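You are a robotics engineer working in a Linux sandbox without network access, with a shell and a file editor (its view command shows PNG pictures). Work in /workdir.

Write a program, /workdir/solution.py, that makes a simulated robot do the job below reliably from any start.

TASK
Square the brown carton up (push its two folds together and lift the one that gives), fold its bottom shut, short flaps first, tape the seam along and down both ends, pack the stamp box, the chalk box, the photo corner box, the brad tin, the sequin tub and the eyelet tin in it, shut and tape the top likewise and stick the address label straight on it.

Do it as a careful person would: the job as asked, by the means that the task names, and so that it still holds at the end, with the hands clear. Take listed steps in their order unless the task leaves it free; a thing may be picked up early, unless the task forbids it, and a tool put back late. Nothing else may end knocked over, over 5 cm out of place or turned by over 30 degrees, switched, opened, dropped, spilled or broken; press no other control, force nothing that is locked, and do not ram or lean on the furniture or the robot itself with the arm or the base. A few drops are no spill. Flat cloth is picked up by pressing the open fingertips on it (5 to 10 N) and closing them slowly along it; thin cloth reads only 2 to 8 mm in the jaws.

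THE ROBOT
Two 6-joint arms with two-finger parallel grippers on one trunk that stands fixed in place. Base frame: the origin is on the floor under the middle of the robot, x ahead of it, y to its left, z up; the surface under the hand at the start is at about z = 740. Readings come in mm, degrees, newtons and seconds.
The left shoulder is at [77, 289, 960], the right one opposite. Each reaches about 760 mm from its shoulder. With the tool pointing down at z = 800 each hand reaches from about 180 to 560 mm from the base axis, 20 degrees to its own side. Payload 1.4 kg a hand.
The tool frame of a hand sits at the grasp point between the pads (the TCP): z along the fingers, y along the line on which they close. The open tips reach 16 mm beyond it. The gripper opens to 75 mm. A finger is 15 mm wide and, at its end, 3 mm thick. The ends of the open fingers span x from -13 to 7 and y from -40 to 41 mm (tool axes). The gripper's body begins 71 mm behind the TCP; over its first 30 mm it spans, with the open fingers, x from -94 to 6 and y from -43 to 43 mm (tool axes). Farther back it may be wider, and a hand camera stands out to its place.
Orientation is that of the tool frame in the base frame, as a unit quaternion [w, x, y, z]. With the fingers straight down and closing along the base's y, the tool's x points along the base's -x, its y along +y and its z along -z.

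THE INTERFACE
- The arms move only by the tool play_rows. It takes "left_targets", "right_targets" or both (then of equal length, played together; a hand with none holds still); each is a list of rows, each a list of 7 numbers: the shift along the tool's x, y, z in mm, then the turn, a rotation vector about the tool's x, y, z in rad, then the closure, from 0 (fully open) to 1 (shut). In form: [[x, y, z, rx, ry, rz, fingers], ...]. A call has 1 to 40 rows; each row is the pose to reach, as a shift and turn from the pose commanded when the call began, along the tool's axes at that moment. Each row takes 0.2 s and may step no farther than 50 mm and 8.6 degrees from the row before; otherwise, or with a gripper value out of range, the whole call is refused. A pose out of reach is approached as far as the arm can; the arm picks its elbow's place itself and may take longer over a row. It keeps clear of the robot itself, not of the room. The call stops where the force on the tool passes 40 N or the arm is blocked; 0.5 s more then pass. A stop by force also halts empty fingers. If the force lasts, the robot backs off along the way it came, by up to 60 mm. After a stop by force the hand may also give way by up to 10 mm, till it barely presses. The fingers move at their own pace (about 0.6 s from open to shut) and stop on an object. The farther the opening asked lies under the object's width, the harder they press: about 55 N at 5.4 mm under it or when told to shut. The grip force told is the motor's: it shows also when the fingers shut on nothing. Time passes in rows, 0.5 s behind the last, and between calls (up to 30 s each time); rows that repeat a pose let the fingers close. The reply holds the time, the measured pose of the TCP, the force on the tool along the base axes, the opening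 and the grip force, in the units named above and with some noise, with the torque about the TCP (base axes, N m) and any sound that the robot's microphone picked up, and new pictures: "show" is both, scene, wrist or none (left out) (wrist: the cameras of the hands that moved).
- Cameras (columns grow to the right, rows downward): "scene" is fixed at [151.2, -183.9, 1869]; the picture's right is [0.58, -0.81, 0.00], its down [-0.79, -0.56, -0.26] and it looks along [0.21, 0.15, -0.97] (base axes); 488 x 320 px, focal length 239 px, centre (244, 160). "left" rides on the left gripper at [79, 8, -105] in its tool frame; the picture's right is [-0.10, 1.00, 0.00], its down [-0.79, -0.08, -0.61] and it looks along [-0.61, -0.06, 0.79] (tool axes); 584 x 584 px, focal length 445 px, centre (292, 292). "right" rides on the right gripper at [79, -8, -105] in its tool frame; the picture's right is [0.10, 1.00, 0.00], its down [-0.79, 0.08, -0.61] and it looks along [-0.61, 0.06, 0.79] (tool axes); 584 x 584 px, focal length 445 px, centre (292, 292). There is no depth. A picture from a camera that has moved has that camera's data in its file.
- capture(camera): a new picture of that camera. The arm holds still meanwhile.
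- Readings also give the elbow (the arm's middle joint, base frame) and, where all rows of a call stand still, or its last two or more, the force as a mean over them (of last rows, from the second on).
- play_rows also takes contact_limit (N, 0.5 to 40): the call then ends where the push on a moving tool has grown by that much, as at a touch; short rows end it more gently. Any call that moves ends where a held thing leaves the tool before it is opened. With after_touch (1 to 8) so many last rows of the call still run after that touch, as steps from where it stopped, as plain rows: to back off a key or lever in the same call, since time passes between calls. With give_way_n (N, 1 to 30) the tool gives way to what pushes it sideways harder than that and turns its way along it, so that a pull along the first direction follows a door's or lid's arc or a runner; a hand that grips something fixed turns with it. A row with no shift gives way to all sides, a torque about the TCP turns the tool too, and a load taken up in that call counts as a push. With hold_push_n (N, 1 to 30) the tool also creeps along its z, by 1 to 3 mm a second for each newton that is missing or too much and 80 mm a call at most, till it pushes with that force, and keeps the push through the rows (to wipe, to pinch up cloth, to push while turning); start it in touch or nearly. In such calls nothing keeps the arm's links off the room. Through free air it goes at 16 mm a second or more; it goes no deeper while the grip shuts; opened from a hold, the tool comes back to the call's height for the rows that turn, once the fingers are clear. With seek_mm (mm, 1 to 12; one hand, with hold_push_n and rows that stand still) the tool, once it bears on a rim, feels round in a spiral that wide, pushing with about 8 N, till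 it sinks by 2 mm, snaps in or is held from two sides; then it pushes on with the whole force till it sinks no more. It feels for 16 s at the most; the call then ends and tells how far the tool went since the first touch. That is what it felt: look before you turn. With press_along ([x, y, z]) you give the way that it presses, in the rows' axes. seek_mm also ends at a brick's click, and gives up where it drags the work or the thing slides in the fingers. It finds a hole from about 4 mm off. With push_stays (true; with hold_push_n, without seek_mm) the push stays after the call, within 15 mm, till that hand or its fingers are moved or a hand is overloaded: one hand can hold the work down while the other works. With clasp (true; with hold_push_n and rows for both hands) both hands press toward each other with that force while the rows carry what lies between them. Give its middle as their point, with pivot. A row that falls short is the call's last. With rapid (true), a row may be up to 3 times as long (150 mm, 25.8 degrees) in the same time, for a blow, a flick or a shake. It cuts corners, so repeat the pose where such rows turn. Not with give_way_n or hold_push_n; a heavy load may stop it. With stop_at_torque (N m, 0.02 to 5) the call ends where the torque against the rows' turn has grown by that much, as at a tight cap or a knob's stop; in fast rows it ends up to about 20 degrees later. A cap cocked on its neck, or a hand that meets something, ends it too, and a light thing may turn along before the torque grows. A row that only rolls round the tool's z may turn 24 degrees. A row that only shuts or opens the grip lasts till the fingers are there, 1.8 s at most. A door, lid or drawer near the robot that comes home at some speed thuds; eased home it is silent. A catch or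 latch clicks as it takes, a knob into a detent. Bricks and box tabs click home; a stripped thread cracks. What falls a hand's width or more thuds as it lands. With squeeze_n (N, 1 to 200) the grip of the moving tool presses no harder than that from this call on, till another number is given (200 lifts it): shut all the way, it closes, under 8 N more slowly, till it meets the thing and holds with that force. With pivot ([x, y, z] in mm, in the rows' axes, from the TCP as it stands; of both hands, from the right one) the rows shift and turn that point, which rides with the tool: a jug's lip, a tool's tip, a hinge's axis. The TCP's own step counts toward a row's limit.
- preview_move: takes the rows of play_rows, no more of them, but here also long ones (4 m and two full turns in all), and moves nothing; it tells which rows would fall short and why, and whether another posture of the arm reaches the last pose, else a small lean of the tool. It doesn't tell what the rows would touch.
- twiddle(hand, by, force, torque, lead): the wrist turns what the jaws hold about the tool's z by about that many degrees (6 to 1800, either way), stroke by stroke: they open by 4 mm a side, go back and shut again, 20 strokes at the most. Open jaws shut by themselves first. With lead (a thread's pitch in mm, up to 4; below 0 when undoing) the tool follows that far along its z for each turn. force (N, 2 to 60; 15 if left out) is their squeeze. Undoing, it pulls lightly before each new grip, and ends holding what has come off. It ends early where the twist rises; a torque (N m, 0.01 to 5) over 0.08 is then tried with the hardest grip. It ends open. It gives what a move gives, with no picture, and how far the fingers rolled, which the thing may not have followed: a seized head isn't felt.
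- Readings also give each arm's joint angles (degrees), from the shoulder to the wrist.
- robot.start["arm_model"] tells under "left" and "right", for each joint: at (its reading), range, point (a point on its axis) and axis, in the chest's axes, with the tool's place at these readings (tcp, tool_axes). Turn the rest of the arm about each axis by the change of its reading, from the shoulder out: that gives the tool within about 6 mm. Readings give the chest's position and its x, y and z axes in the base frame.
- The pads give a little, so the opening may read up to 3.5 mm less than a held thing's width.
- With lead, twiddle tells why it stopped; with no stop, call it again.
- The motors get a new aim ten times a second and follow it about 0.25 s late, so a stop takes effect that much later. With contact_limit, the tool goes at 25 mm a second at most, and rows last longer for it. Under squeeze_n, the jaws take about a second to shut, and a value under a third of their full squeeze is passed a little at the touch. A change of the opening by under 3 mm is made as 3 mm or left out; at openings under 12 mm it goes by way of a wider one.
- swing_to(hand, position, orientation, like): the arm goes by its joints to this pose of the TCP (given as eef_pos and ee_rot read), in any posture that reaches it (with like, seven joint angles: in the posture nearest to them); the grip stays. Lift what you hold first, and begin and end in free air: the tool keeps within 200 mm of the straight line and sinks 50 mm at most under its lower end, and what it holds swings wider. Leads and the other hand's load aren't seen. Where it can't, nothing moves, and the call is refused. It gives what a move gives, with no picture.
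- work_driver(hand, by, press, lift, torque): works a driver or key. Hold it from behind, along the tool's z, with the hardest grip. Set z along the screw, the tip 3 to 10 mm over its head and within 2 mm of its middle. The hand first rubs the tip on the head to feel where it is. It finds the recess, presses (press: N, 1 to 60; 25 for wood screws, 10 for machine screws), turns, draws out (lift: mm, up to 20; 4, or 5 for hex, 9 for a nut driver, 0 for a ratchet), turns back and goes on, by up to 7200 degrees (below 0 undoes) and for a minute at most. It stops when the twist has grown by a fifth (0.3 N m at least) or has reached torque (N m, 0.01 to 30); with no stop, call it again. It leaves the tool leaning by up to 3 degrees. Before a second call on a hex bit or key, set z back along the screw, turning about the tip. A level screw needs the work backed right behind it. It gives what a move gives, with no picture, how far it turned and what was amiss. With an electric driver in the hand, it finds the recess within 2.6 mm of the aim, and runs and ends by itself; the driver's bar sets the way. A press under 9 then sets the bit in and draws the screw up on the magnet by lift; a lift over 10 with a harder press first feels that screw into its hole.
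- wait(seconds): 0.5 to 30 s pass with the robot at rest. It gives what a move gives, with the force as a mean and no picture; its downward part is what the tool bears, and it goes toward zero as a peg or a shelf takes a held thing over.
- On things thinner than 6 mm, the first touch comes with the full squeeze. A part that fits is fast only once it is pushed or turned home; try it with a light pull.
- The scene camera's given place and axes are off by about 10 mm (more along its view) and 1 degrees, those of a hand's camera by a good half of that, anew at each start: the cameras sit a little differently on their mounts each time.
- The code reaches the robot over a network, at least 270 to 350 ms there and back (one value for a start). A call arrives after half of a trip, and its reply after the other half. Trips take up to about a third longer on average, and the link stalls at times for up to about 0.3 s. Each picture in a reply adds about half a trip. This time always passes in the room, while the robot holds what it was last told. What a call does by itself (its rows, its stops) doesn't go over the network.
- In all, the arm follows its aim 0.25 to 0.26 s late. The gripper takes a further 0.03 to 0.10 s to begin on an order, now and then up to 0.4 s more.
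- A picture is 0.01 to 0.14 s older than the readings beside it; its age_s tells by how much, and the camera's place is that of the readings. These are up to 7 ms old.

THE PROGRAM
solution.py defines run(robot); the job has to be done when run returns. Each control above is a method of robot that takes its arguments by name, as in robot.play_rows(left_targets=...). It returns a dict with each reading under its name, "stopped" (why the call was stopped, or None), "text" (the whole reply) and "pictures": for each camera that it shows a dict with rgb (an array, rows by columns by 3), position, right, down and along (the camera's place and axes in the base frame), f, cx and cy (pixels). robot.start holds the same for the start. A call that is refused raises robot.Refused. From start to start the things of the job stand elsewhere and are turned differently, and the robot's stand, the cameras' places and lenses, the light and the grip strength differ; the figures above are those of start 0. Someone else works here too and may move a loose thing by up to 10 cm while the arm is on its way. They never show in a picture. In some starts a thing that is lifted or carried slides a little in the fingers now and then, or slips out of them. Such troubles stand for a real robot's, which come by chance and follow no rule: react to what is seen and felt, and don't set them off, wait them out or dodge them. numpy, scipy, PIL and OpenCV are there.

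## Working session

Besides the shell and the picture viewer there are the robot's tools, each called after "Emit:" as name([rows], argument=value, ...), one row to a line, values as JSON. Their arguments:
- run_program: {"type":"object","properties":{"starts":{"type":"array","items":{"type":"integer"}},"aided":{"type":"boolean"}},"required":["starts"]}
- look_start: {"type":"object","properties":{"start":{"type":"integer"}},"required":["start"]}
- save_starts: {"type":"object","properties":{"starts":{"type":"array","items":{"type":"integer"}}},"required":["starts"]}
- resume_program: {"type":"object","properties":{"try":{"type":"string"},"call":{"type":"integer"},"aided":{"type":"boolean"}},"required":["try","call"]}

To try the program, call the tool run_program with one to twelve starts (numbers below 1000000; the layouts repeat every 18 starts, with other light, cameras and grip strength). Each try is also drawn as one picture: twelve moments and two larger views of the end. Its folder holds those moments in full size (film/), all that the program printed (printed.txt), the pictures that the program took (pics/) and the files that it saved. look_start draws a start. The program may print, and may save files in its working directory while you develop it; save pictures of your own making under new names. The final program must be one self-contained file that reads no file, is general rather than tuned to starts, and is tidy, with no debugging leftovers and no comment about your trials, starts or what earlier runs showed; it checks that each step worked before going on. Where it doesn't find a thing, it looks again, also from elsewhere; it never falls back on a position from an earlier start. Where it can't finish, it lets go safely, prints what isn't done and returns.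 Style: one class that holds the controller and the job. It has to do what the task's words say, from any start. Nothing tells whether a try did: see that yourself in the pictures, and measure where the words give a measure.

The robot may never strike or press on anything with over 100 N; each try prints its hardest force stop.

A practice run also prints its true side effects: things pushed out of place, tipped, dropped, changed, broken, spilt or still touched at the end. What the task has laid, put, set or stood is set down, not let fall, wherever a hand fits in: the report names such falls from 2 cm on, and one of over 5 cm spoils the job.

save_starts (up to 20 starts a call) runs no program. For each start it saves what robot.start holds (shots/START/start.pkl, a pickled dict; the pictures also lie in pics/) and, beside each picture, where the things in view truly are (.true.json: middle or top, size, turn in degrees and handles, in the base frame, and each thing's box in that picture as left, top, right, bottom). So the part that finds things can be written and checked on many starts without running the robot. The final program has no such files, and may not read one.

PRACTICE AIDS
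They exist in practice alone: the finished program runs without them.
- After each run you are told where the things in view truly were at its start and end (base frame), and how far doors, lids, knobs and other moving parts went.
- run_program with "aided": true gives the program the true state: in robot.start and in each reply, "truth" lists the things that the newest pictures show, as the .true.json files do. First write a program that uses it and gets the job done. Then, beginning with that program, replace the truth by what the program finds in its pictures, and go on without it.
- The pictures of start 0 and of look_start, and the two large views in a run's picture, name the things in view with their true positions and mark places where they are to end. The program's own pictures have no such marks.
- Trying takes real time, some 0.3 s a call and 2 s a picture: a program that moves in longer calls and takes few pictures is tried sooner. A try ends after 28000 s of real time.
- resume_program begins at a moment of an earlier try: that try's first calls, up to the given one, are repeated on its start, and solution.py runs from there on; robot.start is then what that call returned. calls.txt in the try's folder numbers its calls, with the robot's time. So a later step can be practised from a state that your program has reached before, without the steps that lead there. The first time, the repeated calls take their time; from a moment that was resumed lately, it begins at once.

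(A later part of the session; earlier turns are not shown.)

Emit:
resume_program(try="021_start10", call=12, aided=true)

```text
start 10: the program ran to its end; ended at 71 s after 13 calls; force stops 0; side effects: none; picture: runs/024_start10/film.png
truly, at the start (base frame, mm): brown carton middle [425.0, 120.0, 743.0], turned -90.0 degrees; stamp box middle [292.0, -210.0, 756.0], turned -115.0 degrees; brown carton inside top [380.0, 120.0, 825.0], turned -90.0 degrees; chalk box middle [455.0, -221.0, 752.0], turned 52.0 degrees; photo corner box middle [447.0, -447.0, 757.0], turned -46.0 degrees; brad tin middle [598.0, -246.0, 752.0], turned -57.0 degrees; sequin tub middle [318.0, -399.0, 759.0], turned -71.0 degrees; eyelet tin middle [584.0, 459.0, 755.0], turned -74.0 degrees; address label middle [545.0, -358.0, 815.0], turned -90.0 degrees; brown carton left bottom flap middle [338.0, 150.0, 750.0], turned to 0.0 degrees (shut 90.0, open 0.0); brown carton front bottom flap middle [334.0, 120.0, 743.0], turned to 0.0 degrees (shut 90.0, open 0.0); brown carton left wall middle [425.0, 150.0, 750.0], turned to 2.0 degrees (shut 90.0, open 0.0); brown carton back bottom flap middle [334.0, -40.0, 753.0], turned to 0.0 degrees (shut 90.0, open 0.0); brown carton back wall middle [425.0, -40.0, 753.0], turned to 178.0 degrees (shut 90.0, open 0.0); brown carton left top flap middle [512.0, 150.0, 750.0], turned to 0.0 degrees (shut 90.0, open 0.0); brown carton front top flap middle [516.0, 120.0, 743.0], turned to 0.0 degrees (shut 90.0, open 0.0)
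truly, at the end (base frame, mm): brown carton middle [421.0, 15.0, 743.0], turned -89.0 degrees; stamp box middle [292.0, -210.0, 756.0], turned -115.0 degrees; chalk box middle [455.0, -221.0, 752.0], turned 52.0 degrees; brad tin middle [598.0, -246.0, 752.0], turned -57.0 degrees; sequin tub middle [318.0, -399.0, 759.0], turned -71.0 degrees; eyelet tin middle [592.0, 478.0, 755.0], turned -83.0 degrees; brown carton right wall middle [422.0, -100.0, 825.0], turned to 88.0 degrees (shut 90.0, open 0.0); brown carton back wall middle [421.0, 9.0, 907.0], turned to 92.0 degrees (shut 90.0, open 0.0); brown carton right bottom flap middle [335.0, -101.0, 825.0], turned to 0.0 degrees (shut 90.0, open 0.0); brown carton back bottom flap middle [330.0, 8.0, 907.0], turned to 0.0 degrees (shut 90.0, open 0.0); brown carton right top flap middle [510.0, -99.0, 825.0], turned to 0.0 degrees (shut 90.0, open 0.0); brown carton back top flap middle [512.0, 11.0, 907.0], turned to 0.0 degrees (shut 90.0, open 0.0); brown carton left wall middle [420.0, 124.0, 825.0], turned to 88.0 degrees (shut 90.0, open 0.0); brown carton left bottom flap middle [332.0, 123.0, 825.0], turned to 0.0 degrees (shut 90.0, open 0.0); brown carton left top flap middle [507.0, 124.0, 825.0], turned to 1.2 degrees (shut 90.0, open 0.0); brown carton front bottom flap middle [329.0, 14.0, 743.0], turned to 0.1 degrees (shut 90.0, open 0.0)
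truly, parts that move: brown carton left bottom flap turns from 90 (shut) to 0 (open) degrees: 0 at the start, 0 to 0 on the way, 0 at the end; brown carton front bottom flap turns from 90 (shut) to 0 (open) degrees: 0 at the start, 0 to 0.1 on the way, 0.1 at the end; brown carton left wall turns from 90 (shut) to 0 (open) degrees: 2 at the start, 2 to 135 on the way, 88 at the end; brown carton back bottom flap turns from 90 (shut) to 0 (open) degrees: 0 at the start, 0 to 0 on the way, 0 at the end; brown carton back wall turns from 90 (shut) to 0 (open) degrees: 178 at the start, 45 to 178 on the way, 92 at the end; brown carton left top flap turns from 90 (shut) to 0 (open) degrees: 0 at the start, 0 to 3.8 on the way, 1.2 at the end; brown carton front top flap turns from 90 (shut) to 0 (open) degrees: 0 at the start, 0 to 0.1 on the way, 0.1 at the end; brown carton back top flap turns from 90 (shut) to 0 (open) degrees: 0 at the start, 0 to 0 on the way, 0 at the end
state 0.0 /workdir/runs/022_start10/states.pkl
[3 20] t=40 | l p[414. 252. 755.] e[-3.3 -6.6  1.2] er1.9 F[ 8. 23.  1.] w0 | r p[ 395. -101.  769.] e[-3.4 -0.4  2.5] er2.1 F[-10. -25.   4.] w61
      bB:0 bT:0 bW:178 fB:0 fT:0 lB:0 lT:0 lW:2 carton[412.0, 134.0, 743.0] y-93.0 t0
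[4 18] t=43 | l p[415. 253. 754.] e[-3.2 -7.6  0.6] er1.6 F[ 2. 10.  1.] w0 | r p[401. -99. 798.] e[-2.9 -3.4 -6. ] er1.4 F[  9. -10.  -2.] w61
      bB:0 bT:0 bW:167 fB:0 fT:0 lB:0 lT:0 lW:13 rB:0 carton[414.0, 135.0, 743.0] y-92.0 t0
[5 90] t=49 | l p[416. 266. 752.] e[-1.9  2.1 -1. ] er0.2 F[-4.  2.  2.] w0 | r p[409.  61. 917.] e[-1.9  8.6  2.7] er2.2 F[-7. -8.  2.] w60
      bB:0 bT:0 bW:87 fB:0 lB:0 lT:0 lW:93 rB:0 rW:93 carton[418.0, 144.0, 744.0] y-91.0 t0
[7 slid] t=54 | l p[412. 138. 766.] e[-5.6 -2.7 -9.6] er1.4 F[ 8.  2. -6.] w0 | r p[409. -59. 917.] e[-2.1  8.5  2.2] er2.1 F[6. 4. 3.] w60
      bB:0 bT:0 bW:82 fB:0 fT:0 lB:0 lT:0 lW:98 rB:0 rW:98 carton[415.0, 18.0, 749.0] y-89.0 t3
[9 left away] t=59 | l p[416. 313. 870.] e[-1.3  0.7 -2.6] er0.5 F[-5. -2. -2.] w0 | r p[408. -38. 909.] e[-2.8  9.8 -3.5] er2.2 F[-4. -4.  6.] w60
      bB:0 bT:0 bW:76 fB:0 fT:0 lB:0 lT:1 lW:104 rB:0 rW:104 carton[417.0, 17.0, 743.0] y-90.0 t0
[10 115] t=61 | l p[416. 313. 871.] e[-2.2  0.9 -2. ] er0.4 F[-5. -2. -2.] w0 | r p[407.  -2. 894.] e[-3.7  5.2 -5.9] er2.0 F[-4. -4.  3.] w60
      bB:0 bT:0 bW:60 fB:0 lT:1 lW:120 rB:0 rW:120 carton[417.0, 17.0, 743.0] y-90.0 t0
[11 132] t=64 | l p[416. 313. 871.] e[-2.   1.  -1.9] er0.4 F[-4. -2. -3.] w0 | r p[404.  27. 869.] e[-6.6  1.4 -3.9] er2.1 F[-6. -7.  6.] w60
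      bB:0 bT:0 bW:45 fB:0 fT:0 lW:135 rB:0 rW:135 carton[416.0, 18.0, 743.0] y-90.0 t0
[12 145] t=66 | l p[416. 313. 871.] e[-1.8  1.1 -1.7] er0.4 F[-4. -3. -3.] w0 | r p[412.  42. 868.] e[ 1.3  1.5 22. ] er1.2 F[-6. -8. 15.] w60
      bB:0 bT:0 bW:45 fB:0 lB:0 lW:135 rB:0 rW:135 carton[426.0, 33.0, 743.0] y-89.0 t0
[13 released] t=71 | l p[416. 314. 872.] e[-1.4  1.4 -1.4] er0.3 F[-4. -2. -3.] w0 | r p[ 411. -102.  933.] e[ 0.4  0.5 -0.7] er0.3 F[-0.  1. -5.] w60
      bB:0 bT:0 bW:92 fB:0 fT:0 lB:0 lT:1 lW:88 rB:0 rW:88 carton[421.0, 15.0, 743.0] y-89.0 t0
```

```bash
cd /workdir; ls; ls dev; ls runs | tail -5; cat dev/mk.sh; cat dev/p0_head.py
```

```text
__pycache__
dev
pics
runs
shots
solution.py
start0
truth_tab.py
v
an1.py
an2.py
an3.py
an4.py
an5.py
ba1.py
ba10.pkl
ba2.py
ba28.pkl
ba3.py
ba46.pkl
bot0.py
devlog.py
e1.py
e10.py
e2.py
e3.py
e4.py
e5.py
e6.py
e7.py
e8.py
e9.py
k1.py
kin.py
lib0.py
mk.sh
p0_head.py
p1_motion.py
tile.py
true10.pkl
true28.pkl
true46.pkl
020_start10
021_start10
022_start10
023_start10
024_start10
#!/bin/bash
cd /workdir/dev; cat "$@" > /workdir/solution.py; python3 -m py_compile /workdir/solution.py
"""Erects, packs, tapes and labels a carton with two soft arms."""
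from collections import namedtuple

import cv2
import numpy as np
from scipy import ndimage
from scipy.optimize import least_squares
from scipy.spatial.transform import Rotation

HANDS = ("left", "right")
X, Y, Z = np.eye(3)
TABLE = 740.0


def unit(v):
    v = np.asarray(v, float)
    return v / np.linalg.norm(v)


def turn(axis, degrees):
    return Rotation.from_rotvec(unit(axis) * np.radians(degrees)).as_matrix()


def rotvec(R):
    return Rotation.from_matrix(R).as_rotvec()


def angle_between(Ra, Rb):
    return np.degrees(np.linalg.norm(rotvec(Ra @ Rb.T)))


def frame(z, x=None, y=None):
    """Axes with the given z and an x or y as near as can be to the one given."""
    z = unit(z)
    if x is not None:
        x = unit(np.asarray(x, float) - z * np.dot(x, z))
        return np.column_stack([x, np.cross(z, x), z])
    y = unit(np.asarray(y, float) - z * np.dot(y, z))
    return np.column_stack([np.cross(y, z), y, z])


def down(yaw=0.0, tilt=0.0, side=0.0):
    """Fingers down, then swung left by side, forward by tilt and turned by yaw."""
    return turn(Z, yaw) @ turn(-Y, tilt) @ turn(X, side) @ np.diag([-1.0, 1.0, -1.0])


def wrap(degrees, period=360.0):
    return (degrees + period / 2) % period - period / 2


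# The arm: base yaw, three pitch joints, wrist yaw and roll (mm, rad).
BASE = {"left": np.array([60.0, 300.0, 960.0]), "right": np.array([60.0, -300.0, 960.0])}
SHOULDER_OUT, UPPER_ARM, FOREARM, WRIST_LINK = 20.0, 264.0, np.array([245.0, 60.0]), 74.0
TCP_FROM_WRIST = np.array([44.0, 0.0, 166.3])
JOINT_RANGE = np.radians([[-148, 148], [-88, 118], [-88, 85], [-88, 88], [-88, 88], [-118, 118]])
TOOL_AT_ZERO = np.array([[0.0, 0.0, 1.0], [0.0, 1.0, 0.0], [-1.0, 0.0, 0.0]])


def spin(axis, rad):
    c, s = np.cos(rad), np.sin(rad)
    i, j = (axis + 1) % 3, (axis + 2) % 3
    R = np.eye(3)
    R[i, i] = R[j, j] = c
    R[j, i], R[i, j] = s, -s
    return R


def forward(hand, q):
    """TCP position, tool axes, and each joint's point and axis."""
    R1 = spin(2, q[0])
    R2 = R1 @ spin(1, q[1])
    R3 = R2 @ spin(1, q[2])
    R4 = R3 @ spin(1, q[3])
    R5 = R4 @ spin(2, q[4])
    R = R5 @ spin(0, q[5]) @ TOOL_AT_ZERO
    shoulder = BASE[hand] + R1[:, 0] * SHOULDER_OUT
    elbow = shoulder + R2[:, 2] * UPPER_ARM
    bend = elbow + R3[:, 0] * FOREARM[0] + R3[:, 2] * FOREARM[1]
    wrist = bend + R4[:, 0] * WRIST_LINK
    points = np.array([BASE[hand], shoulder, elbow, bend, wrist, wrist])
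    axes = np.array([Z, R1[:, 1], R1[:, 1], R1[:, 1], R4[:, 2], R5[:, 0]])
    return wrist + R @ TCP_FROM_WRIST, R, points, axes


def jacobian(hand, q):
    p, _, points, axes = forward(hand, q)
    return np.vstack([np.cross(axes, p - points).T, axes.T])


def inverse(hand, p, R):
    """Joint angles for a pose, and the room to the nearest limit in degrees (below 0: out of reach)."""
    w = np.asarray(p, float) - R @ TCP_FROM_WRIST - BASE[hand]
    heading = np.arctan2(w[1], w[0])
    local = spin(2, -heading) @ R @ TOOL_AT_ZERO.T
    yaw = np.arcsin(np.clip(local[1, 0], -1, 1))
    pitch = np.arctan2(-local[2, 0], local[0, 0])
    if pitch < -np.pi / 2:
        pitch += 2 * np.pi
    roll = np.arctan2(-local[1, 2], local[1, 1])
    out = np.hypot(w[0], w[1]) - SHOULDER_OUT - WRIST_LINK * np.cos(pitch)
    up = w[2] + WRIST_LINK * np.sin(pitch)
    fore, span = np.linalg.norm(FOREARM), np.hypot(out, up)
    cosine = (span ** 2 - UPPER_ARM ** 2 - fore ** 2) / (2 * UPPER_ARM * fore)
    bend = np.arccos(np.clip(cosine, -1, 1))
    shoulder = np.arctan2(out, up) - np.arctan2(fore * np.sin(bend), UPPER_ARM + fore * np.cos(bend))
    elbow = bend - np.arctan2(*FOREARM)
    q = np.array([heading, shoulder, elbow, pitch - shoulder - elbow, yaw, roll])
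    room = np.degrees(min((q - JOINT_RANGE[:, 0]).min(), (JOINT_RANGE[:, 1] - q).min()))
    return q, min(room, (UPPER_ARM + fore - 4 - span) / 2)
```

```bash
cd /workdir; cat dev/p1_motion.py; cat dev/devlog.py; cat dev/e9.py; cat dev/e8.py
```

```text
# A joint comes to rest this far behind its command, and yields to a load like a spring (N mm per rad).
FRICTION_LAG = np.radians([0.35, 1.35, 1.1, 1.05, 1.0, 0.9])
BACKLASH = np.radians([0.15, 0.08, 0.03, 0.1, 0.15, 0.1])
STIFFNESS = np.array([80.0, 80.0, 80.0, 10.0, 10.0, 10.0]) * 1000
FINGERTIP = np.array([0.0, 0.0, 16.0])
NO_PUSH = np.zeros(3)

# What a hand is told: the TCP's place and axes, the closure, and the force that it is to exert.
Aim = namedtuple("Aim", "p R grip push", defaults=(None,) * 4)


class Trouble(Exception):
    """A step of the job has failed."""


class Job:
    """The controller of both arms and the steps of the job."""

    def __init__(self, robot):
        self.robot = robot
        self.reading = dict(robot.start)
        self.offset = {h: np.zeros(6) for h in HANDS}
        self.lag = {h: np.zeros(6) for h in HANDS}
        self.load = {h: (0.0, np.zeros(3)) for h in HANDS}
        self.contact = {h: FINGERTIP for h in HANDS}
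        self.aim = {h: Aim(grip=0.0, push=NO_PUSH) for h in HANDS}
        self.command = {}
        for hand in HANDS:
            self.resync(hand)

    # ---------------------------------------------------------------- readings

    def joints(self, hand):
        w, x, y, z = self.reading[hand + "_ee_rot"]
        q = inverse(hand, self.reading[hand + "_eef_pos"], Rotation.from_quat([x, y, z, w]).as_matrix())[0]
        told = np.array(self.reading[hand + "_joint angles"])[[0, 1, 3, 4, 5, 6]] - [0, 0, 90, 0, 90, 0]
        told = np.radians(told * ([-1, 1, 1, 1, 1, -1] if hand == "left" else [1, 1, 1, 1, -1, 1]))
        return q if np.abs(q - told).max() < 0.004 else told

    def slack(self, hand):
        return -BACKLASH * self.lag[hand] / (FRICTION_LAG + BACKLASH)

    def pose(self, hand):
        """Where the tool truly is, as far as the calibration tells."""
        return forward(hand, self.joints(hand) + self.offset[hand] + self.slack(hand))[:2]

    def force(self, hand):
        return np.array(self.reading.get(hand + "_mean force", self.reading[hand + "_wrist_force"]))

    def width(self, hand):
        return self.reading[hand + "_width"]

    def note(self, reply):
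        self.reading = {k: v for k, v in self.reading.items() if "mean force" not in k}
        self.reading.update(reply)
        return reply

    # ------------------------------------------------------------------ motion

    def deflection(self, hand, q, push):
        """How far the joints yield to the held load and to a push at the contact point."""
        p, R, points, axes = forward(hand, q)
        weight, centre = self.load[hand]
        moment = np.cross(p + R @ centre - points, weight * Z) + np.cross(p + R @ self.contact[hand] - points, push)
        return np.sum(moment * axes, axis=1) / STIFFNESS

    def resync(self, hand):
        """Takes the place where the hand has come to rest as its aim, so that the next move starts from there."""
        p, R = self.pose(hand)
        q = inverse(hand, p, R)[0]
        self.aim[hand] = self.aim[hand]._replace(p=p, R=R)
        self.command[hand] = q - self.offset[hand] + self.lag[hand] + self.deflection(hand, q, self.aim[hand].push)

    def play(self, paths, **options):
        """Plays aims, one a row, leading each joint by its friction and its load. True if it ran through."""
        limit = FRICTION_LAG + BACKLASH
        rows = {}
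        for hand, path in paths.items():
            lag, before = self.lag[hand], inverse(hand, *self.aim[hand][:2])[0]
            rows[hand] = [(self.command[hand], lag, self.aim[hand])]
            for aim in path:
                q, room = inverse(hand, aim.p, aim.R)
                if room < -1:
                    raise Trouble(f"the {hand} hand cannot reach {np.round(aim.p)}")
                lag = np.clip(lag + 3 * (q - before), -limit, limit)
                command = q - self.offset[hand] + lag + self.deflection(hand, q, aim.push)
                rows[hand].append((np.clip(command, JOINT_RANGE[:, 0] + 0.01, JOINT_RANGE[:, 1] - 0.01), lag, aim))
                before = q
        rows = self.split_long_rows(rows)
        show = options.pop("show", None)
        count = len(next(iter(rows.values())))
        for first in range(1, count, 40):
            call = dict(options, show=show) if show and first + 40 >= count else dict(options)
            for hand in rows:
                p0, R0 = forward(hand, self.command[hand])[:2]
                call[hand + "_targets"] = []
                for command, _, aim in rows[hand][first:first + 40]:
                    p, R = forward(hand, command)[:2]
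                    call[hand + "_targets"].append(np.r_[R0.T @ (p - p0), rotvec(R0.T @ R), aim.grip].tolist())
            reply = self.note(self.robot.play_rows(**call))
            for hand in rows:
                played = rows[hand][first - 1:first + 40]
                self.command[hand], self.lag[hand], self.aim[hand] = played[-1]
                if reply["stopped"]:
                    self.recover_command(hand, played)
            if reply["stopped"]:
                return False
        return True

    def recover_command(self, hand, played):
        """After a stop the command lies on the rows' line, as far along as the tool got."""
        here = forward(hand, self.joints(hand))[:2]
        best = np.inf
        for a, b in zip(played, played[1:]):
            for part in np.linspace(0, 1, 25):
                command = a[0] + part * (b[0] - a[0])
                p, R = forward(hand, command)[:2]
                miss = np.hypot(np.linalg.norm(p - here[0]), angle_between(R, here[1]))
                if miss < best:
                    best, self.command[hand], grip = miss, command, b[2].grip
        if "now the measured one" in self.reading["text"]:
            self.command[hand] = self.joints(hand)
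        self.aim[hand] = Aim(*self.pose(hand), grip, NO_PUSH)
        lag = self.command[hand] - inverse(hand, *self.aim[hand][:2])[0] + self.offset[hand]
        self.lag[hand] = np.clip(lag, -FRICTION_LAG, FRICTION_LAG)

    @staticmethod
    def split_long_rows(rows):
        split = {hand: [own[0]] for hand, own in rows.items()}
        for i in range(1, len(next(iter(rows.values())))):
            parts = 1
            for hand, own in rows.items():
                (pa, Ra), (pb, Rb) = forward(hand, own[i - 1][0])[:2], forward(hand, own[i][0])[:2]
                parts = max(parts, int(max(np.linalg.norm(pb - pa) / 47, angle_between(Ra, Rb) / 8.1)) + 1)
            for hand, own in rows.items():
                for k in range(1, parts + 1):
                    split[hand].append((own[i - 1][0] + (own[i][0] - own[i - 1][0]) * k / parts, *own[i][1:]))
        return split

    def move(self, speed=150.0, rest=1, arcs=False, **options):
        """Moves through waypoints (the fields of Aim; None keeps a value), given per hand and played together.

        The way between two waypoints is straight, or with arcs straight in the joints' angles.
        """
        ways = {hand: options.pop(hand) for hand in HANDS if hand in options}
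        now = {hand: self.aim[hand] for hand in ways}
        paths = {hand: [] for hand in ways}
        for i in range(max(len(way) for way in ways.values())):
            goal, steps = {}, 1
            for hand, way in ways.items():
                point = Aim(*way[min(i, len(way) - 1)])
                a = now[hand]
                b = goal[hand] = Aim(*(old if new is None else new for old, new in zip(a, point)))
                length = max(np.linalg.norm(b.p - a.p), 5 * angle_between(b.R, a.R) * min(1.0, speed / 100))
                steps = max(steps, int(np.ceil(max(length / (0.2 * speed), np.linalg.norm(b.push - a.push) / 3))))
            for hand in ways:
                a, b = now[hand], goal[hand]
                qa, qb, twist = inverse(hand, a.p, a.R)[0], inverse(hand, b.p, b.R)[0], rotvec(b.R @ a.R.T)
                for part in np.arange(1, steps + 1) / steps:
                    if arcs and part < 1:
                        pose = forward(hand, qa + part * (qb - qa))[:2]
                    else:
                        pose = a.p + part * (b.p - a.p), Rotation.from_rotvec(part * twist).as_matrix() @ a.R
                    paths[hand].append(Aim(*pose, b.grip, a.push + part * (b.push - a.push)))
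            now = goal
        return self.play({hand: path + path[-1:] * rest for hand, path in paths.items()}, **options)

    def go(self, hand, p=None, R=None, grip=None, push=None, **options):
        return self.move(**{hand: [Aim(p, R, grip, push)]}, **options)


import pickle, time, traceback
np.set_printoptions(precision=1,suppress=True,linewidth=170)
A=lambda *a:np.array(a,float)
class Logged:
    "dev only: records calls"
    def __init__(s,robot):
        s.r=robot;s.start=robot.start;s.Refused=robot.Refused;s.log=[('start',{},robot.start)];s.n=0;s.states={}
    def __getattr__(s,name):
        f=getattr(s.r,name)
        def call(**kw):
            s.snap()
            r=f(**kw);s.n+=1;s.log.append((name,kw,r))
            ex=[l for l in r['text'].split('\n') if not (l.startswith('stops so far') or l.startswith(('time','left_','right_','chest','left joints','right joints','pictures')))]
            if ex and name!='capture':print('  TEXT',s.n,' | '.join(ex)[:200])
            return r
        return call
    def snap(s):
        d={k:v for k,v in s.j.__dict__.items() if k not in('robot','reading','extra')}
        d['aim']={h:tuple(a) for h,a in d['aim'].items()}
        s.states[s.key()]=pickle.dumps(d)
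    def key(s):
        r=s.j.reading;return (round(r['time'],1),)+tuple(np.round(r['left_eef_pos']))+tuple(np.round(r['right_eef_pos']))
    def save(s,extra=None):
        s.snap();pickle.dump(s.states,open('states.pkl','wb'))
        pickle.dump(dict(log=s.log,extra=extra),open('log.pkl','wb'))
def truth(j): return {t['name'].replace('brown carton ','').replace('brown ',''):t for t in j.reading.get('truth',[])}
def say(j,tag='',hands=HANDS,tr=True):
    o=f"[{j.robot.n} {tag}] t={j.reading['time']:.0f}"
    for h in hands:
        p,R=j.pose(h);cp,cR=j.aim[h][:2]
        o+=f" | {h[0]} p{p.round()} e{p-cp} er{angle_between(R,cR):.1f} F{j.force(h).round()} w{j.width(h):.0f}"
    T=truth(j)
    if tr and T:
        ab=lambda n:''.join(w[0] for w in n.replace('bottom','B').replace('top','T').replace('wall','W').replace(' flap','').split())
        o+='\n      '+' '.join(f"{ab(n)}:{t['now']:.0f}" for n,t in sorted(T.items()) if 'now' in t)
        if 'carton' in T:t=T['carton'];o+=f" carton{t['centre']} y{t['yaw']} t{t['tilt']}"
    print(o)
def run(robot):
    robot=Logged(robot);j=Job(robot)
    robot.j=j;j.resumed=False
    if robot.start['time']>0:
        import glob
        k=np.array(robot.key());best=(9,None)
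        for f in sorted(glob.glob('/workdir/runs/*/states.pkl'))[::-1]:
            for kk,v in pickle.load(open(f,'rb')).items():
                d=np.abs(np.array(kk)-k).max()
                if d<best[0]:best=(d,v,f)
            if best[0]<0.3:break
        if best[1] is None:print('NO STATE')
        else:
            j.__dict__.update(pickle.loads(best[1]));j.aim={h:Aim(*a) for h,a in j.aim.items()};print('state',best[0],best[2]);j.resumed=True
    try: experiment(j)
    except Exception: print(traceback.format_exc()[-900:])
    robot.save(getattr(j,'extra',None))
def cal10(j):
    j.offset={'left':np.radians([0.4,0.66,-0.85,0.89,-0.43,-0.42]),'right':np.radians([0.47,-0.54,1.,-0.93,-1.44,1.53])}
    for h in HANDS:j.resync(h)
def walls(j):
    T=truth(j);o=[]
    for n in('left wall','right wall','back wall'):
        if n in T:o.append(f"{n[0]}{T[n]['now']} z{T[n]['centre'][2]}")
    return ' '.join(o)
def tip(p,R): return p-R@FINGERTIP
def TH(j):
    T=truth(j)
    return [T[n]['now'] for n in('left wall','right wall') if n in T][0] if 'back wall' not in T else 180-T['back wall']['now']
def lean(side,tilt=0): return turn(X,side)@down(0,tilt)
def experiment(j):
    c=truth(j)['carton'];x=c['centre'][0];yl=c['centre'][1]+110;yh=yl-220
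    sk=-np.radians(c['yaw']+90)
    xl=x+110*sk;xr=x-270*sk
    G=60;S=17;fp=A(0,-G/2,16);j.contact['right']=fp
    def lp(F,s=-45,dy=0,z=742,dn=2): R=lean(s);return (tip(A(xl,yl+2-F*.3+dy,z),R),R,1,A(0,-F,-dn))
    def rp(th,F,dn=0,out=0,up=0):
        R=lean(S,min(25,th/3.));t=np.radians(th);e=np.arctan2(160*np.sin(t),220+160*np.cos(t))
        top=745+160*np.sin(t)+4;z=max(top-G*np.sin(np.radians(S))-1+3*np.sin(np.radians(min(25,th/3))),742)
        y=yh-160*np.cos(t)-max(4*np.sin(t),(4+(top-4-z)*-np.cos(t))/max(np.sin(t),.3) if th>76 else 0)
        return (A(xl+(xr-xl)*max(0,1-th/45),y-out+.2*F,z+up)-R@fp,R,1-G/75,F*A(0,np.cos(e),-np.sin(e))-dn*Z)
    j.move(left=[lp(0,dy=10,z=790,dn=0)],right=[rp(2,0,0,12,50)])
    j.move(left=[lp(0,dy=4)],right=[rp(2,0,0,10)],speed=60)
    F=20
    j.move(left=[lp(F)],right=[rp(2,F)],speed=40,rest=1);say(j,str(F))
    j.move(right=[rp(8,F),rp(13,18),rp(18,12)],left=[lp(F),lp(18),lp(12)],speed=25,rest=1,show='scene');say(j,'18')
    if TH(j)<8:return
    j.move(right=[rp(24,9),rp(30,6),rp(45,4),rp(60,3),rp(75,3),rp(90,3,2)],left=[lp(9),lp(6),lp(4),lp(3)],speed=60,rest=1,show='scene');say(j,'90')
    j.move(left=[lp(2,-35,0,762,0)],speed=40)
    yl-=120;yh-=120
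    j.move(left=[lp(4,-35,0,762,0)],right=[rp(90,3,0)],speed=60,show='scene');say(j,'slid')
    j.move(right=[rp(98,3,7)],speed=40)
    j.move(left=[lp(0,-35,40,770,0),lp(0,-35,170,860,0)],speed=100,show='scene');say(j,'left away')
    for th in(115,132,145):
        j.move(right=[rp(th-8,2,6),rp(th,1,6)],speed=50,show='scene');say(j,str(th))
    j.move(right=[rp(130,0,3),rp(115,0,1),rp(100,0),rp(85,0),rp(85,0,0,20,20)],speed=50,show='scene');say(j,'released')
def park(j):
    R=down(0)
    j.go('left',A(345,305,850),R,0.2,arcs=True)
    j.go('left',A(345,305,762),speed=80);j.go('left',grip=1,rest=4)
    j.load['left']=(4.5,A(-100,15,-5))
    j.move(left=[(A(345,305,790),),(A(330,450,790),down(90))],speed=120)
    j.load['left']=(0,A(-100,15,-5))
    j.go('left',A(330,450,762),speed=60,rest=1);j.go('left',grip=0.1,rest=3);j.go('left',A(330,450,860))
def experiment(j):
    cal10(j);park(j)
    R=down(0)
    a,b=A(425,180,752),A(425,-100,755)
    j.move(left=[(tip(a+50*Z,R),R,1)],right=[(tip(b+50*Z,R),R,1)],arcs=True)
    j.move(left=[(tip(a,R),R,1,-4*Z)],right=[(tip(b,R),R,1,-4*Z)],speed=60,show='scene');say(j,'press')
    j.move(left=[(tip(a+A(-40,10,0),R),R,1,A(-2,1,-4))],right=[(tip(b+A(0,10,0),R),R,1,A(0,1,-4))],speed=40,rest=2,show='scene');say(j,'drag')
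    j.move(left=[(tip(a+A(-25,20,0),R),R,1,A(1,1,-4))],right=[(tip(b+A(-25,20,0),R),R,1,A(-2,1,-4))],speed=40,rest=2,show='scene');say(j,'drag')
    j.move(left=[(None,None,1,NO_PUSH),(j.aim['left'].p+50*Z,)],right=[(None,None,1,NO_PUSH),(j.aim['right'].p+50*Z,)],show='scene');say(j,'up')
    c=truth(j)['carton'];x=c['centre'][0];yl=c['centre'][1]+110;yh=yl-220
    RL=down(0,0,-36);RR=down(0,0,0)
    j.move(left=[(tip(A(x,yl+12,790),RL),RL,1)],right=[(tip(A(x,yh-172,790),RR),RR,1)])
    j.move(left=[(tip(A(x,yl+6,742),RL),RL,1,-2*Z)],right=[(tip(A(x,yh-170,742),RR),RR,1)],speed=60)
    F=24
    j.move(left=[(tip(A(x,yl-5,742),RL),RL,1,A(0,-F,-3))],right=[(tip(A(x,yh-157,742),RR),RR,1,A(0,F,0))],speed=40,rest=1);say(j,str(F))
    def corner(th):
        t=np.radians(th);e=np.arctan2(160*np.sin(t),220+160*np.cos(t))
        return A(x,yh-160*np.cos(t),745+160*np.sin(t)),A(0,np.cos(e),-np.sin(e))
    def rp(th,F,tilt=0,deep=0,s=0):
        R=down(0,tilt,s);c,d=corner(th)
        return (tip(c+A(0,-3-deep*.2,-4-deep),R),R,1,F*d)
    def lp(F): return (tip(A(x,yl+2-F*.3,742),RL),RL,1,A(0,-F,-2))
    j.move(right=[rp(5,F),rp(10,20),rp(15,14)],left=[lp(F),lp(20),lp(14)],speed=25,rest=1,show='scene');say(j,'15')
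    if TH(j)<8:return
    j.move(right=[rp(22,10),rp(30,7),rp(45,5,10,4),rp(60,4,20,8),rp(75,4,25,8),rp(90,4,30,8)],left=[lp(10),lp(7),lp(4)],speed=50,rest=1,show='scene');say(j,'90')
    j.move(right=[rp(t,0,t/3,8) for t in(75,60,45,30,22)],left=[lp(1)],speed=80,rest=1,show='scene');say(j,'rest')
    def nest(th,F,out=0,dn=0):
        c,d=corner(th);R=down(0,0,np.clip(90-th/2,30,62))
        depth=min(20/np.tan(np.radians(th/2))-4/np.sin(np.radians(th/2)),35)
        return (tip(c+(depth-out)*R[:,2],R),R,1-40/75,F*d-dn*Z)
    j.move(right=[(j.aim['right'].p-30*Y,),nest(33,0,60)],speed=100,show='both');say(j,'before nest')
    j.move(right=[nest(33,0),nest(45,2),nest(60,3),nest(75,4),nest(90,4),nest(98,4,0,3)],left=[lp(2),lp(3)],speed=50,show='both');say(j,'98')
    j.move(left=[(tip(A(x,yl+20,752),RL),RL,1,NO_PUSH),(tip(A(x,yl+160,850),RL),RL)],speed=100,show='scene');say(j,'left away')
    for th in(115,130,142):
        j.move(right=[nest(th,3,0,3)],speed=50,show='scene');say(j,str(th))
    j.move(right=[nest(t,0) for t in(130,115,100,85)]+[nest(75,0,40)],speed=50,show='both');say(j,'released')
```

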